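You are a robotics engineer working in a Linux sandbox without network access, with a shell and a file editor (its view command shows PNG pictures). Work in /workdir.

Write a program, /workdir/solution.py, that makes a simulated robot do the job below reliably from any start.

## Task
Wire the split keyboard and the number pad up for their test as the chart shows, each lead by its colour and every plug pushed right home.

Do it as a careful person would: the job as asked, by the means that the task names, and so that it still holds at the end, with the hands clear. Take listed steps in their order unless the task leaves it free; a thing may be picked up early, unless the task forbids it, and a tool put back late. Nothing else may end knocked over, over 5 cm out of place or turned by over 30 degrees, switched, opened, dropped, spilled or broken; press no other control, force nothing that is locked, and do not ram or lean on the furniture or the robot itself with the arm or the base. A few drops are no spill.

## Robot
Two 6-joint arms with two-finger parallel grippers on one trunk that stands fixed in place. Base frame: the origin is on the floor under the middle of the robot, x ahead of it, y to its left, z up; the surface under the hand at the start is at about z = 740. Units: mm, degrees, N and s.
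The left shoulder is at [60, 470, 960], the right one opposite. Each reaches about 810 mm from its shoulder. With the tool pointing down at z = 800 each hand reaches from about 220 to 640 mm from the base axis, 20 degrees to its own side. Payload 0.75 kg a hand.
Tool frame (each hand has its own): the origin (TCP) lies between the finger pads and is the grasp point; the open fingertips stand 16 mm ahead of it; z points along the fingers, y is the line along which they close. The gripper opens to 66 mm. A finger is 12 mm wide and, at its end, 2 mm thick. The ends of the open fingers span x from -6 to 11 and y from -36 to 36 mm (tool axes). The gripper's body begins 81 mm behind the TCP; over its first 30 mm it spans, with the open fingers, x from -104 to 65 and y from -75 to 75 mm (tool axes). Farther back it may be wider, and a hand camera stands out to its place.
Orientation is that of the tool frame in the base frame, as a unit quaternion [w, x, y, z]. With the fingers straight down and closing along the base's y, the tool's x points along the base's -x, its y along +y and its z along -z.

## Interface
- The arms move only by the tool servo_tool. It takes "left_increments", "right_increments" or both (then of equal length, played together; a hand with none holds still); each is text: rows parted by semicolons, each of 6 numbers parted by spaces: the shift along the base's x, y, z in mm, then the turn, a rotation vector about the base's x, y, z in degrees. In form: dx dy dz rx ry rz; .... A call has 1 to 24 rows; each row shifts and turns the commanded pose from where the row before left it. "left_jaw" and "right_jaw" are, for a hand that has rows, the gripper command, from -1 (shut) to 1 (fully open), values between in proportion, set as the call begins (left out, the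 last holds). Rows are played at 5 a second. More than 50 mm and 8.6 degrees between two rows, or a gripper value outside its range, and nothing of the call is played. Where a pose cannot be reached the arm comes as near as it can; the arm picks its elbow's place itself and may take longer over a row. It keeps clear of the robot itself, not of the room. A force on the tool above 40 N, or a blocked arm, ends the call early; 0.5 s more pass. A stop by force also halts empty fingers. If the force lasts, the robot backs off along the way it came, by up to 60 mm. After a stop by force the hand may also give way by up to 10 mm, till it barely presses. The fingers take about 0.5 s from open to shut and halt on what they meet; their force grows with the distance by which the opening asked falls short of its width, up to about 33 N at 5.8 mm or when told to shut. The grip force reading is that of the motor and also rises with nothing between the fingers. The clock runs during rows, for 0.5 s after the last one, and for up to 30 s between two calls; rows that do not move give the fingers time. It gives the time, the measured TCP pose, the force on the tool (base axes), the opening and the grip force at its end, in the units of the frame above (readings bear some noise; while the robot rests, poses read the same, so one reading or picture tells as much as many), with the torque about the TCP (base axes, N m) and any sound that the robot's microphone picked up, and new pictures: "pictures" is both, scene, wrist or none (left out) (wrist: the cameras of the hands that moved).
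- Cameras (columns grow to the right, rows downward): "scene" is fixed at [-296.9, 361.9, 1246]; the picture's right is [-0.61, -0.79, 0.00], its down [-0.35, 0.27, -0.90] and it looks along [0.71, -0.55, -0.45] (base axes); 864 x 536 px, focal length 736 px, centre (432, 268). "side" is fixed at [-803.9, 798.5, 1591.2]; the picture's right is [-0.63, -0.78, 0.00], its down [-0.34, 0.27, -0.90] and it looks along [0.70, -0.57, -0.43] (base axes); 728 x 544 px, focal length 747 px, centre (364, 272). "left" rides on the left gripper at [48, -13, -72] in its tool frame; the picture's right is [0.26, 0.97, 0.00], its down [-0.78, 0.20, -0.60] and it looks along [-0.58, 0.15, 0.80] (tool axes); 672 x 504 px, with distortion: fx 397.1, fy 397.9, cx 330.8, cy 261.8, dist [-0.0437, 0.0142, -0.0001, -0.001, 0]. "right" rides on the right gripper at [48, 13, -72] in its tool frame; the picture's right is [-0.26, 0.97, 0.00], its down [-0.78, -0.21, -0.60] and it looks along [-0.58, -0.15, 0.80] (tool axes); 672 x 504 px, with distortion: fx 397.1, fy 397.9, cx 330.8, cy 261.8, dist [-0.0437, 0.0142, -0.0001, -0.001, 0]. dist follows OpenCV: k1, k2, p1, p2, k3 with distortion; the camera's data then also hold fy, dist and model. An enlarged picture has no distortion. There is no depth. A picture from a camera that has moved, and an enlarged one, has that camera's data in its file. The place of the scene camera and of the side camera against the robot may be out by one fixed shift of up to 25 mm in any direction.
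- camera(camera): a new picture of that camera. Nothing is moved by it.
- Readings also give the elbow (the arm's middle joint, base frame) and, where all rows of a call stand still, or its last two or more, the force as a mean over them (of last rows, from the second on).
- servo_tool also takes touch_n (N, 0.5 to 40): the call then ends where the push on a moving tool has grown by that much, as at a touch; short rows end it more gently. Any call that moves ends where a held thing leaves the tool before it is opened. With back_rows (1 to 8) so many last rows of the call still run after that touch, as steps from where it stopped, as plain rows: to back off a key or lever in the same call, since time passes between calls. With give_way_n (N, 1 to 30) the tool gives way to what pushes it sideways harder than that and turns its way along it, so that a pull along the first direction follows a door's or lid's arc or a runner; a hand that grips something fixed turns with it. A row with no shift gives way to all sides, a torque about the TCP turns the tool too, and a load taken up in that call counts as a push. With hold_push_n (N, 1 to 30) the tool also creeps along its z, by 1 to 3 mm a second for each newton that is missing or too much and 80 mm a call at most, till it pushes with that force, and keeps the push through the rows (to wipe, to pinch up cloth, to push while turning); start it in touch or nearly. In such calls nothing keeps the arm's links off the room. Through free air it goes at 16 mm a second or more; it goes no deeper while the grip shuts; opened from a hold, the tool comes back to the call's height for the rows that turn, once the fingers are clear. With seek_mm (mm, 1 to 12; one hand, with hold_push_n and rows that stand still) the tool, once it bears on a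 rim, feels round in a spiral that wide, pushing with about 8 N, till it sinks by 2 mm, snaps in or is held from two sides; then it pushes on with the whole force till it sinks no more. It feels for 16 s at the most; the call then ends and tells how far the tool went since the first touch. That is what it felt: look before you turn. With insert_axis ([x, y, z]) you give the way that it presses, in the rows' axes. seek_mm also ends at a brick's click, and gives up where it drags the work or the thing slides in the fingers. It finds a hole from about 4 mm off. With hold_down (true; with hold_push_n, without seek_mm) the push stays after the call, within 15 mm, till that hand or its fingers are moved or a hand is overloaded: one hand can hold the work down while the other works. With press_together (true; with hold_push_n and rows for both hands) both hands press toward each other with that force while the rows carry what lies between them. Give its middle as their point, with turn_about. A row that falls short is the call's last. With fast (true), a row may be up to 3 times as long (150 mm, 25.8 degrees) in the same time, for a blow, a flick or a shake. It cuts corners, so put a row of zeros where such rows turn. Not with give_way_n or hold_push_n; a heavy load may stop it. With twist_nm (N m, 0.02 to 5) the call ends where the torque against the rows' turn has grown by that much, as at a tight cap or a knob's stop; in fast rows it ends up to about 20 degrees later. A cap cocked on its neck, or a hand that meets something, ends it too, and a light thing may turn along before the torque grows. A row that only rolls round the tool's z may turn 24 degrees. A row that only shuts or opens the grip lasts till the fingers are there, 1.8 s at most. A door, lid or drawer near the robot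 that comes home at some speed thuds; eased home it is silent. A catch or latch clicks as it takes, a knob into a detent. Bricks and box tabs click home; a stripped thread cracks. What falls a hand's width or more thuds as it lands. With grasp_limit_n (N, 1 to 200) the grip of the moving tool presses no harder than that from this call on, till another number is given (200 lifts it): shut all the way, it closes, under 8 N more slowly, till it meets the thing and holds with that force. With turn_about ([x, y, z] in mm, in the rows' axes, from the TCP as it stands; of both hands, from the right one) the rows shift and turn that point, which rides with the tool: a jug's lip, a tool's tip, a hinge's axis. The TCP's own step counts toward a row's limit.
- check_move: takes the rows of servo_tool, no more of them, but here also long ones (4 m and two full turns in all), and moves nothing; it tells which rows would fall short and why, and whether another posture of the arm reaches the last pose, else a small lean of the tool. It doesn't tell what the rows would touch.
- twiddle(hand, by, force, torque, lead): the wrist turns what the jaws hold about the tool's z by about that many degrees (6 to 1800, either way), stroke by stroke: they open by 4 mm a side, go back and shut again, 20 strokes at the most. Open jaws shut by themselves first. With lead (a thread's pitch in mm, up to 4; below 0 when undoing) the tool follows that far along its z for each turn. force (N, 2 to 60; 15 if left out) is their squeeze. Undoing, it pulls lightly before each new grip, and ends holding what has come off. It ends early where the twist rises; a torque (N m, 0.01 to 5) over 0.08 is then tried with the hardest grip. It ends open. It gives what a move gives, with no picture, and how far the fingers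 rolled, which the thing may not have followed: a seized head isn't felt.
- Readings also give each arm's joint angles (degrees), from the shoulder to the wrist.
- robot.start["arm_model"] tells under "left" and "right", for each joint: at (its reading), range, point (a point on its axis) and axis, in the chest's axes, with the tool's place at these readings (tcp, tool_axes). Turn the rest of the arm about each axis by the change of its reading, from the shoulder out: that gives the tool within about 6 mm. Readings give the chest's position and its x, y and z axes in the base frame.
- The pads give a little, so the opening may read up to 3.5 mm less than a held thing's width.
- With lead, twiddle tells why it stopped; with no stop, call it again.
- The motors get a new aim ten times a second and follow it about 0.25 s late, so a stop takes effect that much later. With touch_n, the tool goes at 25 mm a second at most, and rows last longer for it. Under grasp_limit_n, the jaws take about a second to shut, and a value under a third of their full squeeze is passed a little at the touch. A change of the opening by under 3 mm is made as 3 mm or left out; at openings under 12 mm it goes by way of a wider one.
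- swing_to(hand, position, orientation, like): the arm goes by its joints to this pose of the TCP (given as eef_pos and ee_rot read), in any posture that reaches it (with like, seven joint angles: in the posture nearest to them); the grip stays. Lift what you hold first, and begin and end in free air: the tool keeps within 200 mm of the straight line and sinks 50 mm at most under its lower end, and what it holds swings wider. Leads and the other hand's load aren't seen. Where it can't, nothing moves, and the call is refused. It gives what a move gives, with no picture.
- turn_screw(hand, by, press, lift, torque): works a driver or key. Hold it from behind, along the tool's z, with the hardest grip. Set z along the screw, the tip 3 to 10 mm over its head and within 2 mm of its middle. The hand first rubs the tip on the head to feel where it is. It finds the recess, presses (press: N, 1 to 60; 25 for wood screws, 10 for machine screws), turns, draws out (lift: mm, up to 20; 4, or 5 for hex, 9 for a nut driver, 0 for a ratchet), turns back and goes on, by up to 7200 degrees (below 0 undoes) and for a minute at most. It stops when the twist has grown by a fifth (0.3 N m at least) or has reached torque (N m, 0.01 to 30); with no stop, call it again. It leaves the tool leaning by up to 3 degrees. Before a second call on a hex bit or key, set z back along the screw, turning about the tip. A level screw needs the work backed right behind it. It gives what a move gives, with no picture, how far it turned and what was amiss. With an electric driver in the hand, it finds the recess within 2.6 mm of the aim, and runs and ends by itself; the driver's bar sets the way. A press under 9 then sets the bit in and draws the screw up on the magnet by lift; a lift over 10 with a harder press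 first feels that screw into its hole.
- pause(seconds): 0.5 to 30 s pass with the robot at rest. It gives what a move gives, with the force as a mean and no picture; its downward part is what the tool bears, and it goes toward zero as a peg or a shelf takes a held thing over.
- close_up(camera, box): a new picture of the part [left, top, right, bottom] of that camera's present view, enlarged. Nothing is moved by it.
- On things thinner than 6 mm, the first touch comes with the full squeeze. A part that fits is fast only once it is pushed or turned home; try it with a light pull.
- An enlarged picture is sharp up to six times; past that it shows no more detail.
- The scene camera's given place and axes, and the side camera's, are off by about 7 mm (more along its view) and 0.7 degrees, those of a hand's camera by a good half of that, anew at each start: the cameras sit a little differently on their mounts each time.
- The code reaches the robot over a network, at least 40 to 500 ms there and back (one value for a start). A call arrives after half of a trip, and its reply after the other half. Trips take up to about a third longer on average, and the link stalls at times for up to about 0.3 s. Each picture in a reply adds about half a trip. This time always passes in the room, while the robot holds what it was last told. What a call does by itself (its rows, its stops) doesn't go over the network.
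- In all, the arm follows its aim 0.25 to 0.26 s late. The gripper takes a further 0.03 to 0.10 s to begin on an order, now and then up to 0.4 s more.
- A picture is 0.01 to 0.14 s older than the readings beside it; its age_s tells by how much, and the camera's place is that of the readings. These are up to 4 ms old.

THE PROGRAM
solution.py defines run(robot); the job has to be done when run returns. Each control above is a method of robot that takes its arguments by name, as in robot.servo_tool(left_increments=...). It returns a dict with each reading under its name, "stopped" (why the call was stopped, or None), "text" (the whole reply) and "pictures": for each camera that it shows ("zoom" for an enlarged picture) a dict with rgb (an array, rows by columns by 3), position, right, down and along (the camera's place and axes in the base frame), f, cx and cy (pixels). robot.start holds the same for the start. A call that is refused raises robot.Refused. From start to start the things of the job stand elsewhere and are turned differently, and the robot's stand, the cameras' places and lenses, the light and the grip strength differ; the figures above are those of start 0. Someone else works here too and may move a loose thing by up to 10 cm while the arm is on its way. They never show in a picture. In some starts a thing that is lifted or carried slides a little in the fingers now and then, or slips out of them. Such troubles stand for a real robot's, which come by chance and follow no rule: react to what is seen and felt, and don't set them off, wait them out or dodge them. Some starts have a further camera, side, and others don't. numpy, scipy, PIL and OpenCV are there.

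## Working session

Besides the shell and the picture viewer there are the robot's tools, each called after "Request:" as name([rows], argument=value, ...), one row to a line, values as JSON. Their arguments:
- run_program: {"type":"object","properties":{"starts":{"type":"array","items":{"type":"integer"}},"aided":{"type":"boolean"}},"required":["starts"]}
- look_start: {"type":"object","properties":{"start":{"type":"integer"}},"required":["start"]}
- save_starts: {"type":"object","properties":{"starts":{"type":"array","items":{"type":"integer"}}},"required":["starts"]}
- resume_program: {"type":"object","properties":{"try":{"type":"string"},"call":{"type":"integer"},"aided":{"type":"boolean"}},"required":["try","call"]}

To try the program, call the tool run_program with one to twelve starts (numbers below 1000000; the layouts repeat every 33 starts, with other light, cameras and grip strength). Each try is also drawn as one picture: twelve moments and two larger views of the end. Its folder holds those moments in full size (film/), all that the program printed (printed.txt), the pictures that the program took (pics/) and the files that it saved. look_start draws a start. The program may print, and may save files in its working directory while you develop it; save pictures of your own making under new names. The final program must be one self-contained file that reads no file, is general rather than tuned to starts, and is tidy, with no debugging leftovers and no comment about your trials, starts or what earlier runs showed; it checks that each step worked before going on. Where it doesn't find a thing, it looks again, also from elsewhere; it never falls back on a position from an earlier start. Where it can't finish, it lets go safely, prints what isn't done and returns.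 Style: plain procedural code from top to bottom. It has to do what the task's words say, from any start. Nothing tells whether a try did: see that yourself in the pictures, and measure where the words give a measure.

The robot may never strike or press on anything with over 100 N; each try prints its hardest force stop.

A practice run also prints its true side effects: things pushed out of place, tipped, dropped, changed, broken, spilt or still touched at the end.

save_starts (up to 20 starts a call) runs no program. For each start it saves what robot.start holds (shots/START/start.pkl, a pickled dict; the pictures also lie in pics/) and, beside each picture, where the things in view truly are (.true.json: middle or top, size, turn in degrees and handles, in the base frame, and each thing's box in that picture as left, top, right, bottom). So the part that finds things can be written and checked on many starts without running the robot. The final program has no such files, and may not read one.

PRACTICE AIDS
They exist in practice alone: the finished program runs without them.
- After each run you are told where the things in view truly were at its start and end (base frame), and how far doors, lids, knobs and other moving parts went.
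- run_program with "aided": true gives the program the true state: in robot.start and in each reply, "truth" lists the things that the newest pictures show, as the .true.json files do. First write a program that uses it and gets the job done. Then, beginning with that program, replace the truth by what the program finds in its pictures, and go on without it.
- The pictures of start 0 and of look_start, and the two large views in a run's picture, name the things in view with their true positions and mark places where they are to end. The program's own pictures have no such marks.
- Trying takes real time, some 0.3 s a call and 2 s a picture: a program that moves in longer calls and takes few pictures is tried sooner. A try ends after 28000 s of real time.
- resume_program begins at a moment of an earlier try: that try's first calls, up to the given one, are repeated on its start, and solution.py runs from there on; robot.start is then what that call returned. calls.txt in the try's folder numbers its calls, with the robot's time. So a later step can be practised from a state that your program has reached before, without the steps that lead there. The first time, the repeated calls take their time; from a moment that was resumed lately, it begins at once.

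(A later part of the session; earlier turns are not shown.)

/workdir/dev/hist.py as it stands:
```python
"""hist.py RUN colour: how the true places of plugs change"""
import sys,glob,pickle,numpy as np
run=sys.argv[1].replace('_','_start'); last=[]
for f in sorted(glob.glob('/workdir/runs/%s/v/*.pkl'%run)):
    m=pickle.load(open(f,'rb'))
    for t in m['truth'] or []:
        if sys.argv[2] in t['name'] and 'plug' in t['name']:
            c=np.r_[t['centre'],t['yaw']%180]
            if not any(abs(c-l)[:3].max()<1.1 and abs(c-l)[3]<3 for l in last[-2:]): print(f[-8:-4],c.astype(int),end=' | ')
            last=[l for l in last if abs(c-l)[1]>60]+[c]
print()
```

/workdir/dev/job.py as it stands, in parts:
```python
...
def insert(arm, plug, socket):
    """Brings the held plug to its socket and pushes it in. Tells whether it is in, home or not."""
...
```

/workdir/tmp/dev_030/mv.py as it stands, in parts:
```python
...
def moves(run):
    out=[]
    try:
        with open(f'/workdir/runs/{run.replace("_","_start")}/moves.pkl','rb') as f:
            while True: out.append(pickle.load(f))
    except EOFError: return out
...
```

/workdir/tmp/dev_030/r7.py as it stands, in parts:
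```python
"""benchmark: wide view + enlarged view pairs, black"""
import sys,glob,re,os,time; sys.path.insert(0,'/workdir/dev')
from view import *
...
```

View /workdir/runs/032_start41/film.png

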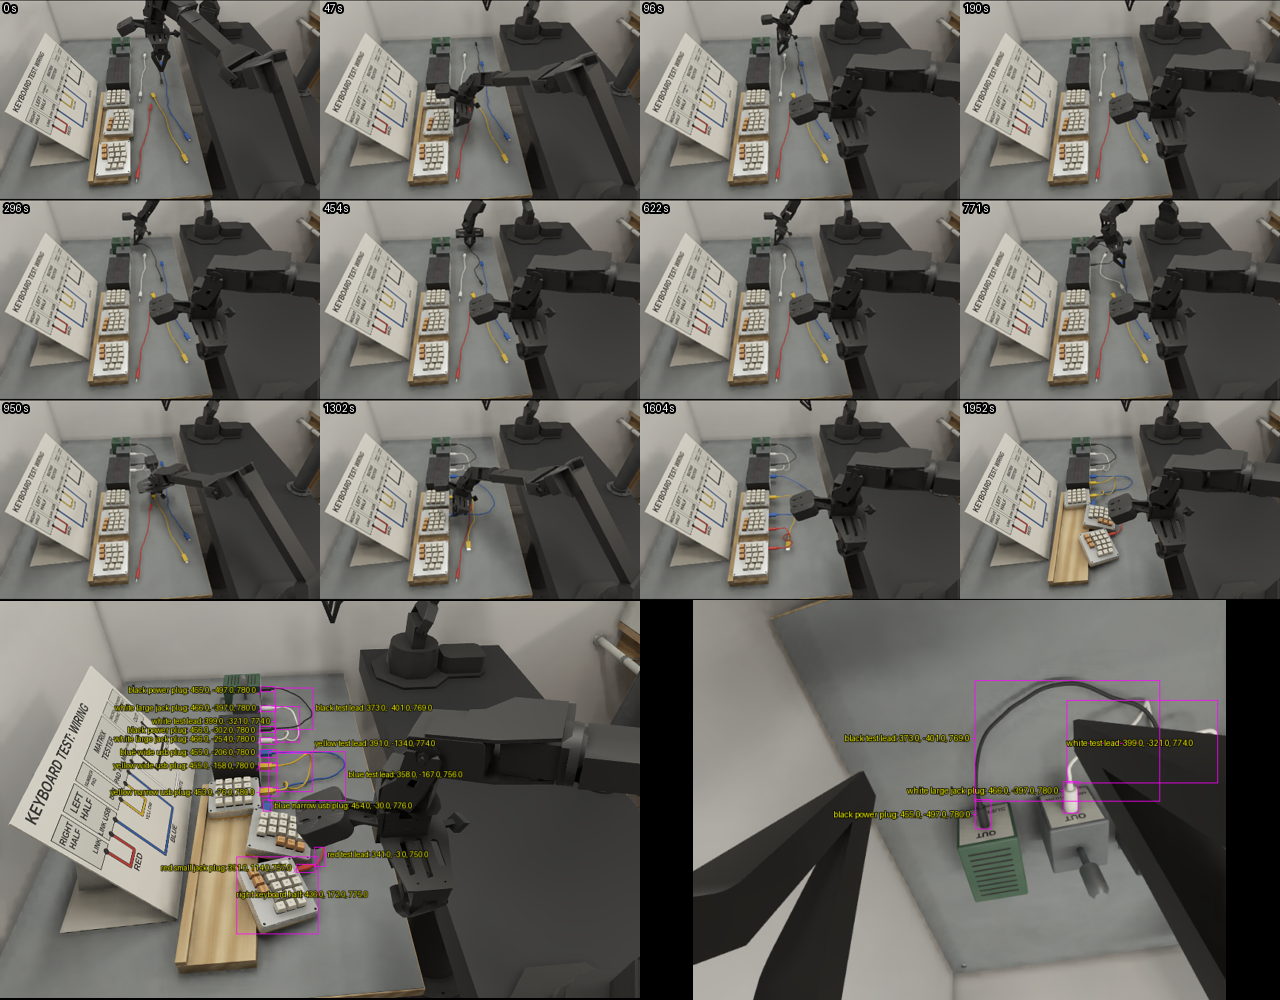

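```bash
cd /workdir; awk '/CHECKPOINT 684/,/CHECKPOINT 765/' runs/032_start41/out.txt | grep -v "^overview" | cut -c1-200 | head -70; grep -n -E "fit yellow|down on yellow" runs/032_start41/out.txt | head -8 | cut -c1-200; python dev/hist.py 032_41 yellow | head -30
```

```text
CHECKPOINT 684 yellow tester
    #685 r 9 at [ 410.69 -149.68  870.31] aim [13.51  2.41  2.8 ] F [1. 1. 4.] w 65.70  t922/942
again tester PAD [-1.7   0.58 -0.51  0.07  0.21  0.4 ] 32 42 
OUT None 0
    #688 r 6 at [353.51 -99.57 884.6 ] aim [18.08 -2.36  0.87] F [-8. -7. -1.] w 65.70  t926/945
down on yellow [357.83 -98.38 743.44] 130 [(0.88, array([0, 0], dtype=int32)), (0.31, array([-4, 16], dtype=int32))]
   fit yellow wide usb [357.65 -98.44 742.07] -74.59 roll 1.43 0.90 [0.78, 0.71, 0.63, 0.63]
   fit yellow narrow usb [357.57 -98.45 743.39] -76.60 roll -18.97 0.64 [0.51, 0.47, 0.47, 0.37]
MOVE to [355.   175.94 743.39   0.     0.    90.  ] 0
    #692 r 11 at [ 280.33 -469.71 1001.14] aim [  5.85 -13.79  -2.19] F [6. 2. 2.] w 65.70  t936/958
PICK left {'behind': 17.0, 'tilt': 30.0, 'lean': 0.0, 'turned': 0.0, 'width': 15.0, 'opening': 28.0, 'aside': 0.0, 'squeeze': 0.0}
    #693 l 24 at [371.17 -73.22 790.95] aim [  4.64 -11.4    1.82] F [ 1. -1.  2.] w 44.90  t941/960
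   fit yellow narrow usb [365.65 -98.45 746.21] -75.01 roll -0.76 0.72 [0.5, 0.42, 0.37, 0.16]
    #695 l 4 at [362.52 -87.86 761.2 ] aim [  5.7  -17.14  21.69] F [  9. -13.  -5.] w 28.10  t943/962
    #696 l 2 at [363.33 -91.58 774.56] aim [  9.52 -18.38  27.08] F [ 2. -3. -6.] w 28.10  t944/963
    #697 l 10 at [365.22 -96.97 765.16] aim [  8.64 -13.8    7.36] F [-6.  8.  4.] w 28.10  t947/964
down [-7.08 -0.02 -2.62 -0.   -1.18  0.01]
    #698 l 2 at [365.24 -98.16 767.54] aim [  8.71 -17.81  22.88] F [-4.  5. -3.] w 28.10  t948/965
    #699 l 4 at [ 365.44 -100.1   769.91] aim [  8.52 -15.87  20.51] F [ 0. -2. -2.] w 0.00  t950/965
gripped 0.00 False [ 1.88  0.75 26.86 -0.46 32.29  0.19]
    #700 l 2 at [ 366.37 -102.51  773.96] aim [  7.36 -15.93  17.53] F [-6.  7. -0.] w 0.00  t951/966
    #701 l 2 at [ 367.06 -103.25  775.24] aim [  6.67 -15.2   16.25] F [-4.  7.  0.] w 30.00  t953/967
    #702 l 6 at [362.32 -85.3  849.97] aim [  6.57 -10.13  19.84] F [  8. -12.  -4.] w 30.00  t955/967
    #703 l 17 at [ 279.4   329.98 1004.66] aim [ 3.68 -7.34 -5.53] F [ 5. -4.  2.] w 30.00  t959/969
    #704 r 12 at [ 358.42 -101.83  877.32] aim [15.53 -0.54  2.52] F [-8. -7.  0.] w 65.70  t962/970
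down on yellow [365.65 -98.45 746.21] 130 [(0.88, array([-8,  0], dtype=int32)), (0.32, array([-12,  16], dtype=int32))]
   fit yellow wide usb [357.69 -98.23 742.06] -74.47 roll 3.04 0.92 [0.84, 0.74, 0.67, 0.66]
   fit yellow narrow usb [357.48 -98.26 743.93] -75.51 roll -10.49 0.74 [0.58, 0.24, 0.24, 0.24]
MOVE to [355.   175.94 743.93   0.     0.    90.  ] 0
PICK right {'behind': 47.0, 'tilt': 30.0, 'lean': 0.0, 'turned': 0.0, 'width': 5.5, 'opening': 18.5, 'aside': 0.0, 'squeeze': 0.0}
    #708 r 20 at [357.15 -70.69 791.53] aim [14.43  2.44  4.86] F [0. 1. 4.] w 44.60  t974/982
   fit yellow narrow usb [356.5  -91.67 748.43] -75.27 roll -0.17 0.78 [0.78, 0.69, 0.69, 0.43]
    #710 r 2 at [346.   -56.5  779.18] aim [16.25  6.4   8.57] F [ -7. -15.   3.] w 18.50  t975/984
    #711 r 8 at [347.86 -56.63 759.71] aim [20.07  5.25  6.93] F [ -7. -14.   4.] w 18.50  t978/985
down [ 0.7   0.56  1.81  0.08  0.2  -0.17]
    #712 r 2 at [347.95 -57.42 758.74] aim [18.51  5.72 14.78] F [ 6. 13. -3.] w 18.50  t979/986
    #713 r 4 at [347.75 -57.81 759.05] aim [18.7   6.11 14.47] F [ 2.  5. -1.] w 1.70  t981/988
gripped 1.70 True [-36.85  -0.27  34.13   0.3   32.27  -0.35]
BACK OUT
    #714 r 8 at [337.68  -8.33 800.56] aim [12.88  6.4   9.18] F [ -8. -18.   2.] w 1.70  t983/990
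    #715 r 2 at [334.77 -17.74 803.8 ] aim [13.15  8.41 21.09] F [ 8. 17. -4.] w 1.70  t984/991
    #716 r 24 at [355.76 128.46 784.05] aim [12.56  4.03  2.66] F [1. 3. 3.] w 1.70  t990/997
    #717 r 1 at [355.59 128.46 782.27] aim [12.73  4.03  4.44] F [1. 2. 3.] w 1.70  t991/998
    #718 r 7 at [352.87 126.36 764.82] aim [14.78  3.26  5.54] F [-2. -2.  3.] w 1.70  t993/1000
    #719 r 3 at [352.4  125.35 760.12] aim [15.44  4.65  6.54] F [-4. -8.  2.] w 1.70  t994/1001
    #720 r 4 at [352.75 125.63 756.1 ] aim [14.9   4.11  4.22] F [ -8. -13.   5.] w 1.70  t996/1003
    #721 r 3 at [352.97 125.75 756.05] aim [14.68  4.04 -0.74] F [-10. -16.  12.] w 1.70  t997/1004
put -6 [-2.03  0.18 -1.08]
    #722 r 2 at [351.62 124.   756.31] aim [10.71  9.56 16.3 ] F [ 1. -0. -2.] w 1.70  t998/1005
    #723 r 2 at [351.38 123.9  757.21] aim [11.13 10.14 13.41] F [ -6. -12.   0.] w 1.70  t999/1007
    #724 r 2 at [351.3  125.96 762.38] aim [11.21  8.08  8.24] F [ -8. -15.   3.] w 17.50  t1001/1008
    #725 r 6 at [347.41 103.71 820.79] aim [17.46  2.05 21.95] F [ 9. 15. -4.] w 17.50  t1003/1009
    #726 r 23 at [ 262.89 -100.97 1002.2 ] aim [13.04 -3.69  5.93] F [ 6. 10.  2.] w 66.00  t1008/1011
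    #728 r 3 at [ 261.95  -97.96 1000.34] aim [10.97 -1.39  7.74] F [6. 9. 3.] w 66.00  t1010/1012
    #730 r 6 at [ 261.72 -280.33 1004.6 ] aim [10.54 -8.83 -3.66] F [6. 5. 2.] w 66.00  t1012/1014
    #732 r 6 at [ 264.9   -97.82 1001.49] aim [10.62  0.94 -2.12] F [ -7. -10.  -4.] w 66.00  t1015/1016
    #734 r 6 at [ 263.7  -285.28  998.  ] aim [11.23 -6.46 -1.42] F [5. 5. 2.] w 66.00  t1017/1018
    #736 r 6 at [ 277.45 -467.37 1000.04] aim [  3.24 -12.97  -3.23] F [2. 1. 0.] w 66.00  t1019/1020
    #737 l 7 at [262.4   77.35 998.3 ] aim [  0.6  -11.86  -1.43] F [-6. 10. -3.] w 66.00  t1022/1021
    #739 l 7 at [ 279.93  334.14 1002.04] aim [ 5.85 -8.76 -5.87] F [ 6. -5.  4.] w 66.00  t1024/1023
    #740 r 6 at [ 266.87 -279.53 1000.16] aim [10.7  -3.3  -2.48] F [-7. -4. -2.] w 66.00  t1026/1024
    #742 r 6 at [ 276.69 -473.84  998.84] aim [  4.19 -11.55  -2.12] F [5. 2. 3.] w 66.00  t1029/1026
    #743 l 7 at [264.27  76.1  998.  ] aim [ -0.43 -13.3   -1.05] F [-4. 10. -3.] w 66.00  t1031/1026
    #745 l 6 at [361.57 159.22 885.94] aim [ 5.26 -9.49 -9.51] F [ 0. -2.  3.] w 66.00  t1033/1028
down on yellow [370.   159.   744.95] 55 [(0.91, array([-1,  1], dtype=int32))]
    #747 l 7 at [ 281.28  328.64 1001.05] aim [ 5.28 -5.13 -5.88] F [ 5. -5.  3.] w 66.00  t1036/1030
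    #748 r 3 at [ 267.74 -460.74 1003.65] aim [ 8.48 -7.64 -1.38] F [-6. -2. -4.] w 66.00  t1037/1031
    #750 l 7 at [263.98  80.61 996.89] aim [ -0.94 -13.99  -0.9 ] F [-8. 10. -4.] w 66.00  t1040/1032
    #752 l 5 at [ 261.77  239.21 1001.93] aim [ 3.91 -8.24 -4.08] F [ 6. -6.  2.] w 66.00  t1042/1034
    #754 l 4 at [267.98 239.51 883.48] aim [  2.96  -7.85 -10.31] F [ 0. -2.  3.] w 66.00  t1044/1036
126:down on yellow [ 358.   -101.    744.45] 55 [(0.88, array([-1,  3], dtype=int32)), (0.32, array([-5, 19], dtype=int32))]
127:   fit yellow wide usb [357.65 -98.5  741.99] -74.68 roll -0.89 0.90 [0.8, 0.72, 0.63, 0.59]
128:   fit yellow narrow usb [357.83 -98.38 743.44] -74.22 roll -4.13 0.68 [0.48, 0.36, 0.31, 0.26]
130:down on yellow [ 358.   -101.    744.95] 55 [(0.91, array([-1,  3], dtype=int32)), (0.3, array([-5, 19], dtype=int32))]
161:down on yellow [278.   219.   744.95] 55 [(0.87, array([-1,  1], dtype=int32))]
162:   fit yellow narrow usb [277.23 219.89 742.39] 106.14 roll -1.80 0.93 [0.7, 0.69, 0.64, 0.61]
1024:down on yellow [357.83 -98.38 743.44] 130 [(0.88, array([0, 0], dtype=int32)), (0.31, array([-4, 16], dtype=int32))]
1025:   fit yellow wide usb [357.65 -98.44 742.07] -74.59 roll 1.43 0.90 [0.78, 0.71, 0.63, 0.63]
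0002 [281 215 744  16] | 0002 [ 368 -106  745   15] | 0727 [276 238 744  20] | 0727 [373 155 745 176] | 0794 [341  75 744 134] | 0805 [341  73 808 134] | 0808 [430 -59 779  90] | 0808 [402 154 745   4] | 0813 [423 -61 773  91] | 0830 [455 -66 780  90] | 0830 [403 153 745   0] | 0958 [403 153 745 179] | 1016 [404 154 745 174] | 1134 [404 153 745 171] | 1192 [453 -75 780  94] | 1192 [352 -64 750 113] | 1193 [453 -75 780  94] | 1193 [352 -64 750 113] | 1195 [453 -75 780  94] | 1195 [352 -64 750 113] | 1196 [453 -75 780  94] | 1196 [352 -64 750 113] | 1198 [453 -75 780  94] | 1198 [352 -64 750 113] | 1199 [453 -75 780  94] | 1199 [352 -64 750 113] | 1201 [453 -75 780  94] | 1201 [352 -64 750 113] | 1202 [453 -75 780  94] | 1202 [352 -64 750 113] | 1204 [453 -75 780  94] | 1204 [352 -64 750 113] | 1205 [453 -75 780  94] | 1205 [352 -64 750 113] | 1207 [453 -75 780  94] | 1207 [352 -64 750 113] | 1208 [453 -75 780  94] | 1208 [352 -64 750 113] | 1210 [453 -75 780  94] | 1210 [352 -64 750 113] | 1219 [453 -75 780  94] | 1219 [352 -65 750 114] | 1220 [453 -75 780  94] | 1220 [352 -65 750 114] | 1222 [453 -75 780  94] | 1222 [352 -65 750 114] | 1239 [453 -75 780  94] | 1239 [ 391 -151  749   98] | 1258 [ 358 -102  749   99] | 1259 [453 -75 780  94] | 1259 [ 358 -102  749   99] | 1261 [453 -75 780  94] | 1261 [ 358 -102  749   99] | 1267 [453 -75 780  94] | 1267 [356 -73 807  98] | 1270 [453 -75 780  94] | 1270 [ 427 -153  778   91] | 1275 [ 429 -155  778   90] | 1292 [ 455 -158  780   90] | 
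```

```bash
cd /workdir; awk '/CHECKPOINT 156/,/CHECKPOINT 518/' runs/032_start41/out.txt | cut -c1-170 | sed -n 14,125p
```

```text
down [-1.5   2.08 -0.87 -0.46 -0.78  0.53]
    #167 r 2 at [ 323.29 -541.57  758.37] aim [12.81  0.4  -1.45] F [ 3. -1. -3.] w 25.10  t236/292
    #168 r 4 at [ 323.06 -541.55  758.47] aim [13.03  0.38 -1.55] F [ 1. -1. -1.] w 10.60  t238/293
gripped 10.60 True [-10.91  -2.42  19.89  -4.21  21.08   1.59]
    #169 r 5 at [ 322.03 -539.56  824.33] aim [15.02 -5.01  3.62] F [-2.  2. -6.] w 10.60  t240/295
held [-9.61  0.16 18.62  1.87 25.94  0.47] 0.80
    #171 r 17 at [ 411.03 -484.81  805.29] aim [ 8.32 -2.47 -1.21] F [-7. -1.  2.] w 10.60  t245/300
carried [ 1.31 -1.35  1.03]
    #172 r 3 at [ 419.41 -483.7   792.76] aim [ 8.8  -2.26 -2.52] F [-5.  1.  3.] w 10.60  t246/301
held [-9.07  0.07 18.42  1.68 26.18 -0.1 ] 0.79
face [ 1.51 -0.15 -0.77 -0.02 -0.06 -0.02] 4 4 wwwm 0.08 
    #175 r 6 at [ 441.64 -478.12  789.53] aim [10.14 -1.18  0.23] F [-9. -1.  3.] w 10.60  t249/306
    #176 r 3 at [ 441.75 -478.19  791.53] aim [ 8.39 -4.07  5.29] F [ 4. -1. -6.] w 10.60  t250/307
touch [-0.66 10.54 -1.17] [-0.66 -0.81 -1.17] [ 3.8 -0.7 -6.3]
    #177 r 4 at [ 420.31 -482.08  790.43] aim [ 4.99 -6.97  1.63] F [ 8.  1. -4.] w 10.60  t252/308
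held [-9.04  0.05 18.38  1.56 26.22 -0.15] 0.80
face [ 0.01 -0.09 -0.31 -0.02 -0.09 -0.01] 3 3 wwm 0.08 
    #180 r 5 at [ 437.79 -488.8   791.08] aim [ 7.85 -7.27 -1.45] F [-6.  3.  4.] w 10.60  t254/312
    #181 r 3 at [ 436.74 -489.95  790.49] aim [ 5.87 -2.    3.16] F [ 4. -0. -5.] w 10.60  t256/313
    #182 r 2 at [ 436.82 -489.66  790.78] aim [ 5.88 -1.67  3.15] F [ 6. -1. -5.] w 10.60  t257/313
ready [0.  0.  0.4] [-4.78 -0.94 -1.53]
    #183 r 4 at [ 437.28 -487.77  788.53] aim [ 5.64 -2.77 -2.01] F [-2.  0.  3.] w 10.60  t258/315
feel 0 [-4.31  1.08 -3.77] [-2.5  0.   2.8]
    #184 r 2 at [ 436.44 -488.53  788.37] aim [ 9.31 -7.41  6.51] F [ 2.  1. -3.] w 10.60  t260/316
feel 1 [-5.17  0.32 -3.97] [ 2.1  1.4 -3.4]
    #185 r 2 at [ 439.42 -491.11  792.25] aim [11.22 -2.02  6.85] F [-0.  0. -4.] w 10.60  t261/317
feel 2 [-2.19 -2.47 -0.09] [-0.1  0.1 -4.2]
    #186 r 2 at [ 439.45 -489.56  792.32] aim [11.22 -1.77  6.75] F [-2.  0. -4.] w 10.60  t262/318
feel 3 [-2.16 -0.91 -0.03] [-1.5  0.2 -4.3]
    #187 r 2 at [ 441.41 -488.6   793.49] aim [ 9.05 -6.35  5.75] F [ 2.  2. -1.] w 10.60  t263/318
feel 4 [-0.09  0.11  1.38] [ 1.5  1.6 -1.3]
    #188 r 2 at [ 441.45 -488.29  793.22] aim [ 7.22 -7.28  1.35] F [-4.  1.  2.] w 10.60  t264/319
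feel 5 [-0.04  0.42  1.11] [-3.7  1.4  1.8]
    #189 r 3 at [ 438.55 -489.36  791.98] aim [ 3.95 -6.23  3.11] F [ 7. -0. -6.] w 10.60  t266/320
    #190 r 2 at [ 437.6  -489.33  792.81] aim [ 4.6  -2.43  2.55] F [ 6. -1. -6.] w 10.60  t267/321
    #191 r 2 at [ 437.62 -488.62  792.83] aim [ 3.42 -2.02 -0.79] F [ 4. -1.  1.] w 10.60  t268/322
ready [0.  0.  1.4] [-3.88  0.13  0.7 ]
    #192 r 3 at [ 436.55 -489.29  790.15] aim [ 5.76 -1.1  -2.9 ] F [-3. -1.  4.] w 10.60  t269/323
feel 0 [-5.08 -0.52 -2.22] [-2.9 -0.6  3.8]
    #193 r 2 at [ 436.53 -488.23  791.01] aim [ 9.   -2.57  4.86] F [ 2.  0. -5.] w 10.60  t270/324
feel 1 [-5.09  0.76 -1.33] [ 2.   0.2 -4.8]
    #194 r 2 at [ 438.34 -489.31  793.47] aim [11.78 -3.49  6.63] F [-1.  1. -4.] w 10.60  t272/325
feel 2 [-3.25 -0.58  1.18] [-0.7  0.9 -3.6]
    #195 r 2 at [ 438.08 -488.97  793.41] aim [ 8.73 -5.35 -1.32] F [-6.  1.  1.] w 10.60  t273/326
feel 3 [-3.53 -0.11  1.08] [-6.3  1.2  0.7]
    #196 r 2 at [ 438.71 -489.3   793.66] aim [ 8.21 -3.44 -1.47] F [-7.  1.  2.] w 10.60  t274/327
feel 4 [-2.91 -0.53  1.32] [-6.8  0.6  1.7]
    #197 r 2 at [ 438.7  -489.36  793.71] aim [ 8.31 -3.72 -1.21] F [-6.  1.  2.] w 10.60  t275/327
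feel 5 [-2.88 -0.55  1.43] [-5.8  0.6  1.7]
    #198 r 3 at [ 436.99 -488.57  788.89] aim [ 1.53 -4.73 -3.91] F [-0. -2.  2.] w 10.60  t276/329
    #199 r 3 at [ 437.03 -489.2   790.13] aim [ 4.71 -5.93  2.93] F [ 6.  0. -6.] w 10.60  t278/330
    #200 r 2 at [ 436.93 -489.3   790.23] aim [ 5.09 -5.59  2.91] F [ 6. -0. -6.] w 10.60  t279/330
ready [ 0.   0.  -0.6] [-4.7  -0.57 -2.14]
    #201 r 4 at [ 437.24 -488.99  788.49] aim [ 5.63 -2.57 -2.15] F [-4. -0.  3.] w 10.60  t280/332
feel 0 [-4.36 -0.31 -3.82] [-3.9 -0.4  3.4]
    #202 r 2 at [ 437.65 -488.92  789.24] aim [ 8.16 -2.66  4.89] F [ 4. -2. -4.] w 10.60  t282/333
feel 1 [-3.95 -0.24 -3.08] [ 3.9 -1.5 -4. ]
    #203 r 2 at [ 439.53 -489.69  792.22] aim [10.79 -4.73  6.12] F [ 0. -0. -4.] w 10.60  t283/334
feel 2 [-2.02 -1.01 -0.01] [ 0.1 -0.1 -3.9]
    #204 r 2 at [ 439.15 -488.03  791.98] aim [ 8.5  -1.86 -1.08] F [-7. -0.  1.] w 10.60  t284/335
feel 3 [-2.43  0.69 -0.3 ] [-6.6 -0.5  1. ]
    #205 r 2 at [ 439.28 -488.64  792.34] aim [ 8.06 -6.34 -1.53] F [-7.  1.  3.] w 10.60  t285/335
feel 4 [-2.34  0.04 -0.  ] [-7.   1.3  3.1]
    #206 r 2 at [ 439.6  -488.33  792.06] aim [ 7.71 -6.66 -1.44] F [-5.  2.  4.] w 10.60  t286/336
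feel 5 [-2.01  0.3  -0.28] [-4.6  2.4  3.8]
    #207 r 3 at [ 437.83 -487.31  791.14] aim [ 4.57 -6.43  3.53] F [ 7. -0. -4.] w 10.60  t288/337
    #208 r 2 at [ 437.77 -487.69  792.45] aim [ 4.39 -6.38  2.5 ] F [ 7.  0. -6.] w 10.60  t289/338
ready [0.  1.1 0.7] [-3.77  1.12  0.25]
    #209 r 4 at [ 437.86 -487.82  790.24] aim [ 4.77 -2.32 -2.75] F [-2. -1.  2.] w 10.60  t290/339
feel 0 [-3.72  0.86 -2.02] [-2.4 -1.3  1.7]
    #210 r 2 at [ 438.19 -487.12  791.35] aim [ 7.26 -4.31  3.87] F [ 5.  1. -4.] w 10.60  t291/340
feel 1 [-3.33  1.59 -0.8 ] [ 4.6  0.6 -4.4]
    #211 r 2 at [ 438.29 -487.61  792.51] aim [11.29 -7.34  5.87] F [-1.  2. -6.] w 10.60  t292/341
feel 2 [-3.29  1.11  0.23] [-0.7  1.8 -5.5]
    #212 r 2 at [ 439.27 -487.79  792.94] aim [ 7.86 -6.24 -0.69] F [-3.  1.  3.] w 10.60  t294/342
feel 3 [-2.25  0.83  0.78] [-2.6  0.8  2.7]
    #213 r 2 at [ 439.15 -487.67  792.94] aim [ 8.15 -3.48 -0.72] F [-5.  1.  2.] w 10.60  t295/343
feel 4 [-2.4   1.08  0.73] [-4.9  1.2  1.7]
    #214 r 2 at [ 439.39 -487.6   793.  ] aim [ 8.01 -2.91 -0.63] F [-5. -1.  2.] w 10.60  t296/344
feel 5 [-2.17  1.11  0.77] [-4.6 -0.9  1.8]
    #215 r 3 at [ 438.11 -489.23  790.97] aim [ 0.73 -6.84 -4.31] F [ 1. -0.  2.] w 10.60  t297/345
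    #216 r 3 at [ 437.28 -489.41  790.96] aim [ 4.13 -7.43  2.65] F [ 5.  2. -3.] w 10.60  t299/346
    #217 r 2 at [ 437.19 -491.06  790.7 ] aim [ 4.61 -3.68  3.  ] F [ 5. -2. -5.] w 10.60  t300/347
ready [ 0.  -1.1  0.1] [-4.35 -2.37 -1.51]
    #218 r 4 at [ 437.28 -489.75  789.06] aim [ 4.98 -1.22 -2.18] F [-4. -0.  2.] w 10.60  t301/349
feel 0 [-4.25 -0.93 -3.12] [-3.6 -0.3  2. ]
    #219 r 2 at [ 436.18 -489.64  789.33] aim [ 8.79 -4.01  5.19] F [ 0. -0. -5.] w 10.60  t303/350
feel 1 [-5.44 -0.73 -3.02] [ 0.3 -0.4 -4.7]
    #220 r 2 at [ 437.9  -490.35  793.06] aim [11.67 -4.8   5.66] F [-0.  0. -4.] w 10.60  t304/351
feel 2 [-3.64 -1.58  0.85] [-0.3  0.5 -3.5]
    #221 r 2 at [ 439.63 -490.53  792.91] aim [ 7.21 -2.41 -1.52] F [-3.  1.  4.] w 10.60  t305/352
feel 3 [-1.83 -1.81  0.87] [-3.2  0.9  4.4]
    #222 r 2 at [ 439.96 -490.33  793.02] aim [ 6.94 -1.07 -1.87] F [-4.  0.  2.] w 10.60  t306/353
feel 4 [-1.47 -1.57  1.04] [-4.2  0.2  2.4]
    #223 r 2 at [ 439.61 -489.46  792.1 ] aim [ 7.27 -1.8  -1.25] F [-4. -0.  3.] w 10.60  t307/354
feel 5 [-1.85 -0.74  0.06] [-3.9 -0.2  3.4]
TRY power supply right 20 home False [-1.85 -0.74  0.06]
true  T[321.0, -212.0, 746.0]/4.0/90 [444.0, -498.0, 780.0]/-90.0/88
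    #225 r 3 at [ 436.3  -489.51  790.98] aim [ 3.53 -6.9   2.55] F [ 7.  1. -7.] w 10.60  t309/356
    #226 r 3 at [ 421.93 -482.91  790.39] aim [ 3.43 -2.11  2.16] F [ 6. -0. -6.] w 10.60  t310/357
held [-9.04  0.03 18.4   1.63 26.18 -0.26] 0.80
face [ 0.72 -0.07 -0.1  -0.01 -0.02 -0.01] 3 3 wwm 0.05 
    #229 r 6 at [ 441.76 -478.85  790.36] aim [ 9.58 -0.49  0.6 ] F [-9. -0.  3.] w 10.60  t313/361
    #230 r 3 at [ 441.6  -478.79  790.92] aim [ 7.95 -1.08  6.74] F [ 5. -1. -6.] w 10.60  t314/363
touch [-0.92 10.12 -1.67] [-0.92 -1.23 -1.67] [ 5.2 -1.1 -5.8]
    #231 r 4 at [ 420.73 -484.52  790.15] aim [ 3.55 -6.13  2.86] F [ 7.  2. -5.] w 10.60  t316/364
held [-8.98 -0.07 18.29  1.65 26.22 -0.51] 0.77
face [ 0.02  0.06  0.15 -0.02 -0.13 -0.03] 4 4 wwwm 0.08 
    #234 r 5 at [ 438.19 -489.61  791.4 ] aim [ 6.95 -6.27  0.17] F [-4.  2.  3.] w 10.60  t319/368
    #235 r 3 at [ 436.33 -489.2   791.53] aim [ 4.43 -3.49  3.52] F [ 4.  1. -6.] w 10.60  t320/370
    #236 r 2 at [ 436.44 -488.89  791.64] aim [ 4.21 -3.79  1.7 ] F [ 4. -0. -2.] w 10.60  t321/370
ready [0.  0.  0.4] [-5.09 -0.32 -1.13]
```

```bash
cd /workdir; cat > dev/slack.py <<'EOF'
import sys,pickle,glob,numpy as np
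np.set_printoptions(precision=2,suppress=True,linewidth=200)
def load(p):
    out=[]
    with open(p,'rb') as f:
        try:
            while True: out.append(pickle.load(f))
        except EOFError: return out
if __name__=='__main__':
  for d in sorted(glob.glob('/workdir/runs/%s*'%sys.argv[1])):
    ms=load(d+'/moves.pkl'); line=d.split('/')[-1]
    for side in ('left','right'):
        m=[x for x in ms if x['side']==side]
        s=np.degrees([x['slack'] for x in m])
        # true slack: half the difference of lag between directions on consecutive free moves
        est=[[] for _ in range(6)]
        for a,b in zip(m,m[1:]):
            if not(a['free'] and b['free']) or a['stopped'] or b['stopped']: continue
            ta,tb=np.degrees(a['got']-a['before']),np.degrees(b['got']-b['before'])
            if abs(tb).max()>8: continue
            la,lb=np.degrees(a['aim']-a['got']),np.degrees(b['aim']-b['got'])
            for j in range(6):
                if abs(tb[j])>0.3 and abs(a['change'][j])>0.005 and np.sign(tb[j])!=np.sign(a['change'][j]) and np.sign(b['change'][j])==np.sign(tb[j]): est[j].append((lb[j]-la[j])*np.sign(tb[j]))
        line+=' %s learnt %s est %s'%(side[0],np.median(s,0),np.array([np.median(e) if e else np.nan for e in est]))
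    print(line)
EOF
python dev/slack.py 032; python dev/slack.py 030
```

```text
032_start34 l learnt [0.56 1.28 0.86 0.31 0.38 0.39] est [ 0.49  1.13  0.7  -0.03 -0.11  0.36] r learnt [0.6  1.2  0.95 0.39 0.27 0.53] est [0.56 1.24 0.99 0.08 0.36 0.57]
032_start35 l learnt [0.51 1.39 1.04 0.34 0.26 0.49] est [0.52 1.59 1.1  0.09 0.14 0.32] r learnt [0.45 1.35 0.94 0.27 0.34 0.25] est [ 0.39  1.18  0.87 -0.1   0.05  0.09]
032_start36 l learnt [0.45 1.58 0.86 0.38 0.24 0.53] est [ 0.55  1.52  1.45  0.41 -0.07  0.86] r learnt [0.59 1.19 0.85 0.31 0.34 0.56] est [0.62 1.25 0.95 0.11 0.18 0.69]
032_start37 l learnt [0.51 1.55 0.86 0.3  0.29 0.63] est [ 0.74  1.51  1.01  0.19 -0.06  0.76] r learnt [0.56 1.3  0.87 0.28 0.27 0.31] est [0.53 1.21 0.66 0.13 0.21 0.05]
032_start39 l learnt [0.45 1.37 0.91 0.27 0.3  0.36] est [0.43 1.59 0.94 0.1  0.15 0.25] r learnt [0.46 1.41 0.99 0.33 0.27 0.47] est [0.45 1.4  0.95 0.03 0.09 0.42]
032_start41 l learnt [0.49 1.46 1.09 0.36 0.23 0.46] est [ 0.47  1.51  1.    0.13 -0.06  0.32] r learnt [0.71 1.1  0.9  0.36 0.34 0.45] est [0.54 0.94 1.   0.08 0.17 0.19]
032_start47 l learnt [0.53 1.36 0.87 0.3  0.29 0.52] est [0.66 1.5  0.82 0.1  0.19 0.44] r learnt [0.59 1.11 0.88 0.31 0.27 0.34] est [0.52 1.15 0.82 0.09 0.05 0.2 ]
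032_start50 l learnt [0.52 1.35 0.76 0.32 0.26 0.46] est [0.61 1.4  0.75 0.11 0.17 0.51] r learnt [0.62 1.19 0.83 0.33 0.23 0.41] est [0.56 1.22 0.99 0.08 0.33 0.29]
032_start59 l learnt [0.54 1.44 0.69 0.27 0.22 0.49] est [ 0.58  1.45  0.94  0.13 -0.11  0.52] r learnt [0.61 1.12 0.7  0.29 0.22 0.38] est [ 0.65  1.29  0.7   0.01 -0.04  0.17]
032_start60 l learnt [0.39 1.44 0.97 0.35 0.36 0.64] est [0.45 1.41 1.09 0.33 0.18 0.87] r learnt [0.58 1.33 0.84 0.36 0.27 0.39] est [0.51 1.28 1.01 0.28 0.25 0.3 ]
032_start61 l learnt [0.57 1.39 1.07 0.28 0.3  0.52] est [ 0.56  1.24  0.72 -0.12  0.01  0.34] r learnt [0.61 1.26 0.83 0.34 0.25 0.45] est [0.54 1.36 0.92 0.25 0.01 0.21]
032_start63 l learnt [0.48 1.36 0.9  0.39 0.29 0.48] est [ 0.54  1.26  1.15  0.   -0.17  0.35] r learnt [0.45 1.17 0.87 0.31 0.28 0.43] est [0.4  0.98 0.72 0.08 0.01 0.57]
030_start0 l learnt [0.39 1.3  0.89 0.31 0.31 0.5 ] est [0.38 1.31 0.73 0.02 0.18 0.54] r learnt [0.45 1.22 0.68 0.39 0.21 0.5 ] est [0.34 1.25 0.72 0.22 0.03 0.54]
030_start10 l learnt [0.53 1.47 1.02 0.31 0.24 0.47] est [0.53 1.48 0.82 0.33 0.44 0.61] r learnt [0.49 1.28 0.97 0.29 0.21 0.33] est [0.57 1.18 0.95 0.05 0.13 0.2 ]
030_start13 l learnt [0.32 1.26 0.94 0.29 0.3  0.48] est [ 0.29  1.31  1.    0.18 -0.07  0.28] r learnt [0.53 1.32 0.87 0.36 0.28 0.55] est [ 0.43  1.3   0.97  0.14 -0.03  0.32]
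030_start18 l learnt [0.54 1.59 0.91 0.3  0.24 0.55] est [0.55 1.63 0.98 0.26 0.06 0.57] r learnt [0.39 1.37 0.84 0.27 0.28 0.29] est [0.36 1.34 0.84 0.11 0.09 0.19]
030_start20 l learnt [0.47 1.37 0.87 0.31 0.28 0.4 ] est [0.46 1.37 0.92 0.16 0.07 0.67] r learnt [0.63 1.2  0.72 0.35 0.28 0.48] est [0.67 1.35 0.78 0.03 0.07 0.43]
030_start22 l learnt [0.41 1.33 0.83 0.31 0.28 0.42] est [ 0.52  1.05  0.53  0.15 -0.04  0.61] r learnt [0.5  1.24 0.96 0.3  0.3  0.35] est [0.44 1.23 1.07 0.04 0.21 0.26]
030_start23 l learnt [0.53 1.32 0.88 0.3  0.27 0.55] est [ 0.52  1.28  0.96 -0.17  0.34  0.06] r learnt [0.47 1.13 0.75 0.29 0.27 0.44] est [ 0.5   1.16  0.76 -0.01  0.02  0.48]
030_start24 l learnt [0.36 1.56 1.03 0.29 0.24 0.3 ] est [0.24 1.86 1.05 0.22 0.26 0.64] r learnt [0.62 1.21 1.03 0.45 0.27 0.41] est [0.72 1.16 0.98 0.19 0.2  0.56]
030_start25 l learnt [0.37 1.36 0.76 0.34 0.25 0.4 ] est [0.37 1.47 0.89 0.37 0.12 0.52] r learnt [0.46 1.27 0.89 0.31 0.29 0.51] est [0.43 1.26 0.87 0.13 0.09 0.5 ]
030_start5 l learnt [0.47 1.36 0.78 0.31 0.24 0.6 ] est [ 0.42   nan  0.96 -0.13  0.07  0.72] r learnt [0.55 1.17 0.79 0.38 0.31 0.63] est [ 0.52  1.29  0.85  0.19 -0.04  0.64]
030_start7 l learnt [0.45 1.28 0.89 0.28 0.21 0.35] est [ 0.55  1.42  1.1   0.05 -0.09  0.51] r learnt [0.66 1.31 0.82 0.37 0.26 0.5 ] est [0.69 1.27 0.93 0.23 0.1  0.56]
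030_start9 l learnt [0.42 1.56 0.75 0.27 0.23 0.52] est [ 0.4   1.54  0.67  0.04 -0.03  0.51] r learnt [0.47 1.37 0.99 0.29 0.32 0.32] est [0.52 1.45 0.89 0.17 0.34 0.3 ]
```

```bash
cd /workdir; cat > /tmp/q.py <<'EOF'
import sys; sys.path.insert(0,'/workdir/dev')
from slack import *
ms=load('/workdir/runs/%s/moves.pkl'%sys.argv[1].replace('_','_start'))
d=np.degrees
for m in ms:
    if int(sys.argv[2])<=m['n']<=int(sys.argv[3]):
        print(m['n'],'F' if m['free'] else 'c','chg',d(m['change'])[[0,1,2,4]],'trav',d(m['got']-m['before'])[[0,1,2,4]],'miss',d(m['got']-m['want'])[[0,1,2,4]],'lag',d(m['aim']+m['offsets']*0-m['got'])[[0,1,2,4]],'drift',m['sag'][:3].round(1),d(m['sag'][3:]).round(1),'slack',d(m['slack'])[[0,1,2,4]])
print(d(m['got']))
EOF
python /tmp/q.py 032_41 169 212
```

```text
169 F chg [ -0.58 -14.68  -0.46   9.74] trav [ -0.25 -14.5   -0.45   9.48] miss [ 0.33  0.18  0.01 -0.27] lag [-0.66  0.31 -1.19 -1.31] drift [-0.8  0.3 -6.7] [0.9 0.8 0.7] slack [0.47 0.99 0.84 0.35]
171 F chg [ 0.66  7.96 -5.15 -2.22] trav [ -9.63   4.54  -2.13 -32.98] miss [ 0.09  0.15 -1.92  2.75] lag [ 0.95  0.99 -0.68 -2.71] drift [-3.3  1.6 -8.2] [0.5 0.9 0. ] slack [0.47 0.99 0.84 0.35]
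172 F chg [ 0.15  3.67 -0.43 -3.66] trav [ 0.02  3.58 -2.22 -0.07] miss [-0.13 -0.1  -1.78  3.59] lag [ 1.09  1.25 -0.98 -2.61] drift [-3.1  1.5 -8.8] [ 0.6  1.  -0. ] slack [0.54 1.13 0.95 0.36]
175 c chg [ 1.5   2.64 -2.61 -3.05] trav [ 1.5   3.02 -4.31  0.22] miss [-0.01  0.37 -1.71  3.27] lag [ 1.03  0.81 -0.82 -2.75] drift [-3.1  1.5 -8.8] [ 0.6  1.  -0. ] slack [0.54 1.13 0.95 0.36]
176 c chg [-0.02 -0.61  2.18 -3.4 ] trav [-0.04 -0.36  0.03  0.22] miss [-0.02  0.25 -2.15  3.63] lag [ 0.72 -0.34 -0.17 -2.82] drift [-3.1  1.5 -8.8] [ 0.6  1.  -0. ] slack [0.54 1.13 0.95 0.36]
177 F chg [-1.55 -2.29  5.98 -3.89] trav [-1.29 -2.09  4.14 -0.67] miss [ 0.26  0.2  -1.84  3.22] lag [ 0.29  0.02 -0.12 -2.5 ] drift [-2.7  0.5 -8.4] [ 0.7  1.  -0. ] slack [0.61 1.13 0.88 0.31]
180 F chg [-1.04  1.56 -1.5  -2.09] trav [-1.19  1.76 -2.66 -0.07] miss [-0.15  0.2  -1.16  2.03] lag [ 0.46  0.93 -0.84 -2.9 ] drift [-2.7  0.5 -8.3] [0.8 0.9 0.1] slack [0.55 1.09 0.83 0.44]
181 F chg [ 0.15 -0.2   1.16 -2.03] trav [-0.01  0.    0.04 -0.08] miss [-0.16  0.2  -1.12  1.95] lag [ 1.16 -0.2  -0.16 -2.66] drift [-2.7  0.9 -8.1] [0.8 0.9 0. ] slack [0.64 1.13 0.83 0.44]
182 F chg [ 0.16 -0.2   1.12 -1.95] trav [ 0.06 -0.05 -0.02  0.03] miss [-0.1   0.15 -1.13  1.98] lag [ 1.21 -0.2  -0.15 -2.67] drift [-2.7  1.1 -8.1] [0.8 0.9 0. ] slack [0.7  1.15 0.83 0.44]
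183 c chg [ 0.17  0.2   0.45 -1.82] trav [ 0.27  0.47 -0.04 -0.3 ] miss [ 0.1   0.26 -0.49  1.53] lag [ 1.08  0.81 -0.7  -2.39] drift [-2.7  1.1 -8.1] [0.8 0.9 0. ] slack [0.7  1.15 0.83 0.44]
184 c chg [-0.16 -0.38  0.5  -1.44] trav [-0.22 -0.04  0.09  0.17] miss [-0.06  0.35 -0.41  1.61] lag [ 0.53 -0.45 -0.69 -2.59] drift [-2.7  1.1 -8.1] [0.8 0.9 0. ] slack [0.7  1.15 0.83 0.44]
185 c chg [ 0.04 -0.46  0.4  -1.53] trav [-0.05 -0.42 -0.67  0.41] miss [-0.09  0.04 -1.07  1.94] lag [ 1.15 -0.33 -0.62 -2.89] drift [-2.7  1.1 -8.1] [0.8 0.9 0. ] slack [0.7  1.15 0.83 0.44]
186 c chg [ 0.2  -0.08  1.08 -1.97] trav [ 0.31 -0.03  0.02 -0.08] miss [ 0.1   0.05 -1.07  1.89] lag [ 1.13 -0.3  -0.65 -2.78] drift [-2.7  1.1 -8.1] [0.8 0.9 0. ] slack [0.7  1.15 0.83 0.44]
187 c chg [-0.05 -0.08  1.07 -1.9 ] trav [ 0.02 -0.03 -0.08 -0.12] miss [ 0.07  0.04 -1.15  1.78] lag [ 0.59 -0.3  -0.58 -2.65] drift [-2.7  1.1 -8.1] [0.8 0.9 0. ] slack [0.7  1.15 0.83 0.44]
188 c chg [-0.08  0.01  1.15 -1.81] trav [-0.    0.06  0.    0.01] miss [ 0.08  0.05 -1.15  1.82] lag [ 0.47  0.35 -0.61 -2.66] drift [-2.7  1.1 -8.1] [0.8 0.9 0. ] slack [0.7  1.15 0.83 0.44]
189 F chg [-0.22 -0.35  1.8  -1.96] trav [-0.26 -0.08  0.56 -0.22] miss [-0.04  0.27 -1.25  1.75] lag [ 0.52 -0.35  0.05 -2.56] drift [-3.1  1.4 -7.9] [ 0.8  1.  -0. ] slack [0.67 1.22 0.86 0.32]
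190 F chg [ 0.04 -0.27  1.25 -1.75] trav [-0.08 -0.26  0.2   0.13] miss [-0.12  0.02 -1.05  1.88] lag [ 1.14 -0.21  0.   -2.74] drift [-3.1  1.2 -8.1] [ 0.8  1.  -0.1] slack [0.67 1.18 0.85 0.36]
191 F chg [ 0.12 -0.02  1.05 -1.88] trav [0.06 0.   0.   0.06] miss [-0.06  0.02 -1.04  1.93] lag [ 1.26  0.31 -0.07 -2.76] drift [-3.2  1.2 -8.2] [ 0.9  1.1 -0.2] slack [0.71 1.18 0.85 0.39]
192 c chg [ 0.13  0.33  0.36 -1.77] trav [ 0.08  0.41 -0.1  -0.12] miss [-0.04  0.08 -0.45  1.65] lag [ 1.29  0.98 -0.6  -2.61] drift [-3.2  1.2 -8.2] [ 0.9  1.1 -0.2] slack [0.71 1.18 0.85 0.39]
193 c chg [ 0.07 -0.2   0.47 -1.6 ] trav [-0.01 -0.15 -0.    0.34] miss [-0.08  0.05 -0.48  1.94] lag [ 1.29 -0.22 -0.52 -2.94] drift [-3.2  1.2 -8.2] [ 0.9  1.1 -0.2] slack [0.71 1.18 0.85 0.39]
194 c chg [ 0.04 -0.16  0.46 -1.85] trav [ 0.1  -0.3  -0.27 -0.02] miss [ 0.07 -0.13 -0.74  1.83] lag [ 1.04 -0.21 -0.84 -2.82] drift [-3.2  1.2 -8.2] [ 0.9  1.1 -0.2] slack [0.71 1.18 0.85 0.39]
195 c chg [-0.03  0.12  0.74 -1.83] trav [-0.04  0.   -0.03  0.23] miss [-0.01 -0.12 -0.77  2.06] lag [ 0.81  0.98 -0.84 -3.05] drift [-3.2  1.2 -8.2] [ 0.9  1.1 -0.2] slack [0.71 1.18 0.85 0.39]
196 c chg [ 0.02  0.1   0.77 -2.05] trav [ 0.05  0.02 -0.14 -0.  ] miss [ 0.03 -0.08 -0.91  2.05] lag [ 1.    0.95 -0.69 -3.05] drift [-3.2  1.2 -8.2] [ 0.9  1.1 -0.2] slack [0.71 1.18 0.85 0.39]
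197 c chg [ 0.    0.07  0.92 -2.06] trav [-0.1  -0.01  0.08 -0.04] miss [-0.11 -0.09 -0.83  2.02] lag [ 1.06  0.91 -0.78 -3.  ] drift [-3.2  1.2 -8.2] [ 0.9  1.1 -0.2] slack [0.71 1.18 0.85 0.39]
198 F chg [-0.02  0.39  1.52 -2.53] trav [ 0.05  0.74  0.21 -0.44] miss [ 0.07  0.35 -1.31  2.09] lag [ 0.74  0.75 -0.03 -2.61] drift [-3.1  1.2 -7.6] [ 0.9  1.  -0.1] slack [0.71 1.07 0.85 0.34]
199 F chg [-0.07 -0.35  1.31 -2.09] trav [-0.   -0.25  0.06 -0.06] miss [ 0.07  0.1  -1.26  2.03] lag [ 0.5  -0.25 -0.01 -2.58] drift [-2.9  1.4 -7.6] [ 0.8  1.  -0.1] slack [0.72 1.06 0.85 0.34]
200 F chg [-0.07 -0.1   1.26 -2.03] trav [-0.02 -0.03  0.02  0.01] miss [ 0.05  0.07 -1.24  2.05] lag [ 0.51 -0.21 -0.01 -2.65] drift [-2.7  1.7 -7.5] [ 0.7  0.9 -0.1] slack [0.72 1.06 0.85 0.34]
201 c chg [ 0.02  0.28  0.55 -1.89] trav [ 0.01  0.35  0.05 -0.36] miss [-0.01  0.07 -0.5   1.53] lag [ 0.96  0.84 -0.63 -2.37] drift [-2.7  1.7 -7.5] [ 0.7  0.9 -0.1] slack [0.72 1.06 0.85 0.34]
202 c chg [ 0.03 -0.2   0.52 -1.48] trav [ 0.09 -0.1  -0.1   0.07] miss [ 0.06  0.09 -0.62  1.55] lag [ 0.92 -0.27 -0.45 -2.44] drift [-2.7  1.7 -7.5] [ 0.7  0.9 -0.1] slack [0.72 1.06 0.85 0.34]
203 c chg [-0.05 -0.21  0.62 -1.49] trav [-0.13 -0.35 -0.3   0.4 ] miss [-0.08 -0.15 -0.92  1.9 ] lag [ 0.79 -0.21 -0.76 -2.73] drift [-2.7  1.7 -7.5] [ 0.7  0.9 -0.1] slack [0.72 1.06 0.85 0.34]
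204 c chg [ 0.14  0.18  0.93 -1.94] trav [ 0.31 -0.01  0.02 -0.01] miss [ 0.17 -0.18 -0.9   1.93] lag [ 1.11  0.92 -0.83 -2.71] drift [-2.7  1.7 -7.5] [ 0.7  0.9 -0.1] slack [0.72 1.06 0.85 0.34]
205 c chg [-0.21  0.2   0.9  -1.93] trav [-0.03 -0.04 -0.13  0.16] miss [ 0.18 -0.24 -1.03  2.08] lag [ 0.38  0.97 -0.7  -2.88] drift [-2.7  1.7 -7.5] [ 0.7  0.9 -0.1] slack [0.72 1.06 0.85 0.34]
206 c chg [-0.18  0.28  1.03 -2.1 ] trav [ 0.02  0.09 -0.06  0.  ] miss [ 0.2  -0.19 -1.09  2.11] lag [ 0.35  0.92 -0.65 -2.88] drift [-2.7  1.7 -7.5] [ 0.7  0.9 -0.1] slack [0.72 1.06 0.85 0.34]
207 F chg [-0.11 -0.27  1.77 -2.27] trav [ 0.04 -0.04  0.5  -0.36] miss [ 0.14  0.23 -1.27  1.92] lag [ 0.37 -0.37  0.07 -2.58] drift [-2.8  1.5 -7.3] [ 0.7  0.9 -0.1] slack [0.78 1.12 0.89 0.3 ]
208 F chg [-0.14 -0.23  1.27 -1.92] trav [-0.11 -0.26  0.09  0.09] miss [ 0.04 -0.03 -1.18  2.01] lag [ 0.4  -0.2   0.08 -2.71] drift [-2.9  1.5 -7.6] [ 0.7  0.9 -0. ] slack [0.79 1.05 0.91 0.35]
209 c chg [ 0.03  0.38  0.49 -1.85] trav [ 0.04  0.43 -0.08 -0.25] miss [ 0.01  0.05 -0.57  1.6 ] lag [ 0.96  0.87 -0.44 -2.47] drift [-2.9  1.5 -7.6] [ 0.7  0.9 -0. ] slack [0.79 1.05 0.91 0.35]
210 c chg [ 0.   -0.17  0.59 -1.54] trav [ 0.1  -0.2   0.11 -0.12] miss [ 0.1  -0.02 -0.48  1.43] lag [ 0.71 -0.14 -0.47 -2.36] drift [-2.9  1.5 -7.6] [ 0.7  0.9 -0. ] slack [0.79 1.05 0.91 0.35]
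211 c chg [-0.13 -0.06  0.48 -1.36] trav [-0.07 -0.18 -0.24  0.53] miss [ 0.06 -0.12 -0.72  1.89] lag [ 0.4  -0.1  -0.85 -2.78] drift [-2.9  1.5 -7.6] [ 0.7  0.9 -0. ] slack [0.79 1.05 0.91 0.35]
212 c chg [-0.06  0.09  0.72 -1.87] trav [-0.07  0.01 -0.03 -0.12] miss [-0.01 -0.08 -0.74  1.75] lag [ 0.56  0.8  -0.83 -2.67] drift [-2.9  1.5 -7.6] [ 0.7  0.9 -0. ] slack [0.79 1.05 0.91 0.35]
[  0.   -24.55 126.52  -0.38  79.16  -0.35]
```

```bash
cd /workdir; cat > /tmp/q.py <<'EOF'
import sys,re; sys.path.insert(0,'/workdir/dev')
from slack import *
d=np.degrees
def room(j): return j[4]*np.cos(j[3])+9*(j[4]*np.sin(j[3]))**2-np.radians(8)
for r in sorted(glob.glob('/workdir/runs/03[02]_*')):
    ms={m['n']:m for m in load(r+'/moves.pkl')}
    last=None; out=[]; rooms=[]
    for l in open(r+'/out.txt'):
        if l.startswith('    #'): last=int(l.split()[0][1:])
        if l.startswith('feel') and last in ms:
            m=ms[last]; rooms.append((d(room(m['want'])),d(room(m['want']-m['offsets'])),d(m['got']-m['want'])[4]))
        if l.startswith('TRY') and rooms:
            a=np.array(rooms); rooms=[]
            if a[:,:2].min()<1: out.append('%s n%d %.1f/%.1f miss %.1f'%(' '.join(l.split()[1:4]),len(a),a[:,0].min(),a[:,1].min(),np.median(a[:,2])))
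    print(r.split('/')[-1],'off4 %.1f'%d([m for m in ms.values() if m['side']=='right'][-1]['offsets'][4]),out)
EOF
python /tmp/q.py
```

```text
030_start0 off4 0.2 []
030_start10 off4 1.6 []
030_start13 off4 1.1 []
030_start18 off4 0.7 []
030_start20 off4 0.4 []
030_start22 off4 -0.8 []
030_start23 off4 0.8 []
030_start24 off4 -0.5 []
030_start25 off4 -2.4 []
030_start5 off4 -0.2 []
030_start7 off4 0.7 []
030_start9 off4 0.1 []
032_start34 off4 -0.3 []
032_start35 off4 0.5 []
032_start36 off4 -1.0 []
032_start37 off4 -0.3 []
032_start39 off4 1.0 []
032_start41 off4 1.1 ['power supply right n30 3.2/0.7 miss 1.8', 'power supply right n30 2.8/0.4 miss 1.9', 'power supply right n30 2.4/0.1 miss 2.1', 'power supply right n12 1.9/-0.3 miss 2.1', 'power supply right n30 1.8/-0.2 miss 0.9', 'power supply right n29 1.7/-0.3 miss 0.8']
032_start47 off4 0.5 []
032_start50 off4 0.5 []
032_start59 off4 0.3 []
032_start60 off4 0.5 []
032_start61 off4 -0.1 []
032_start63 off4 0.9 []
```

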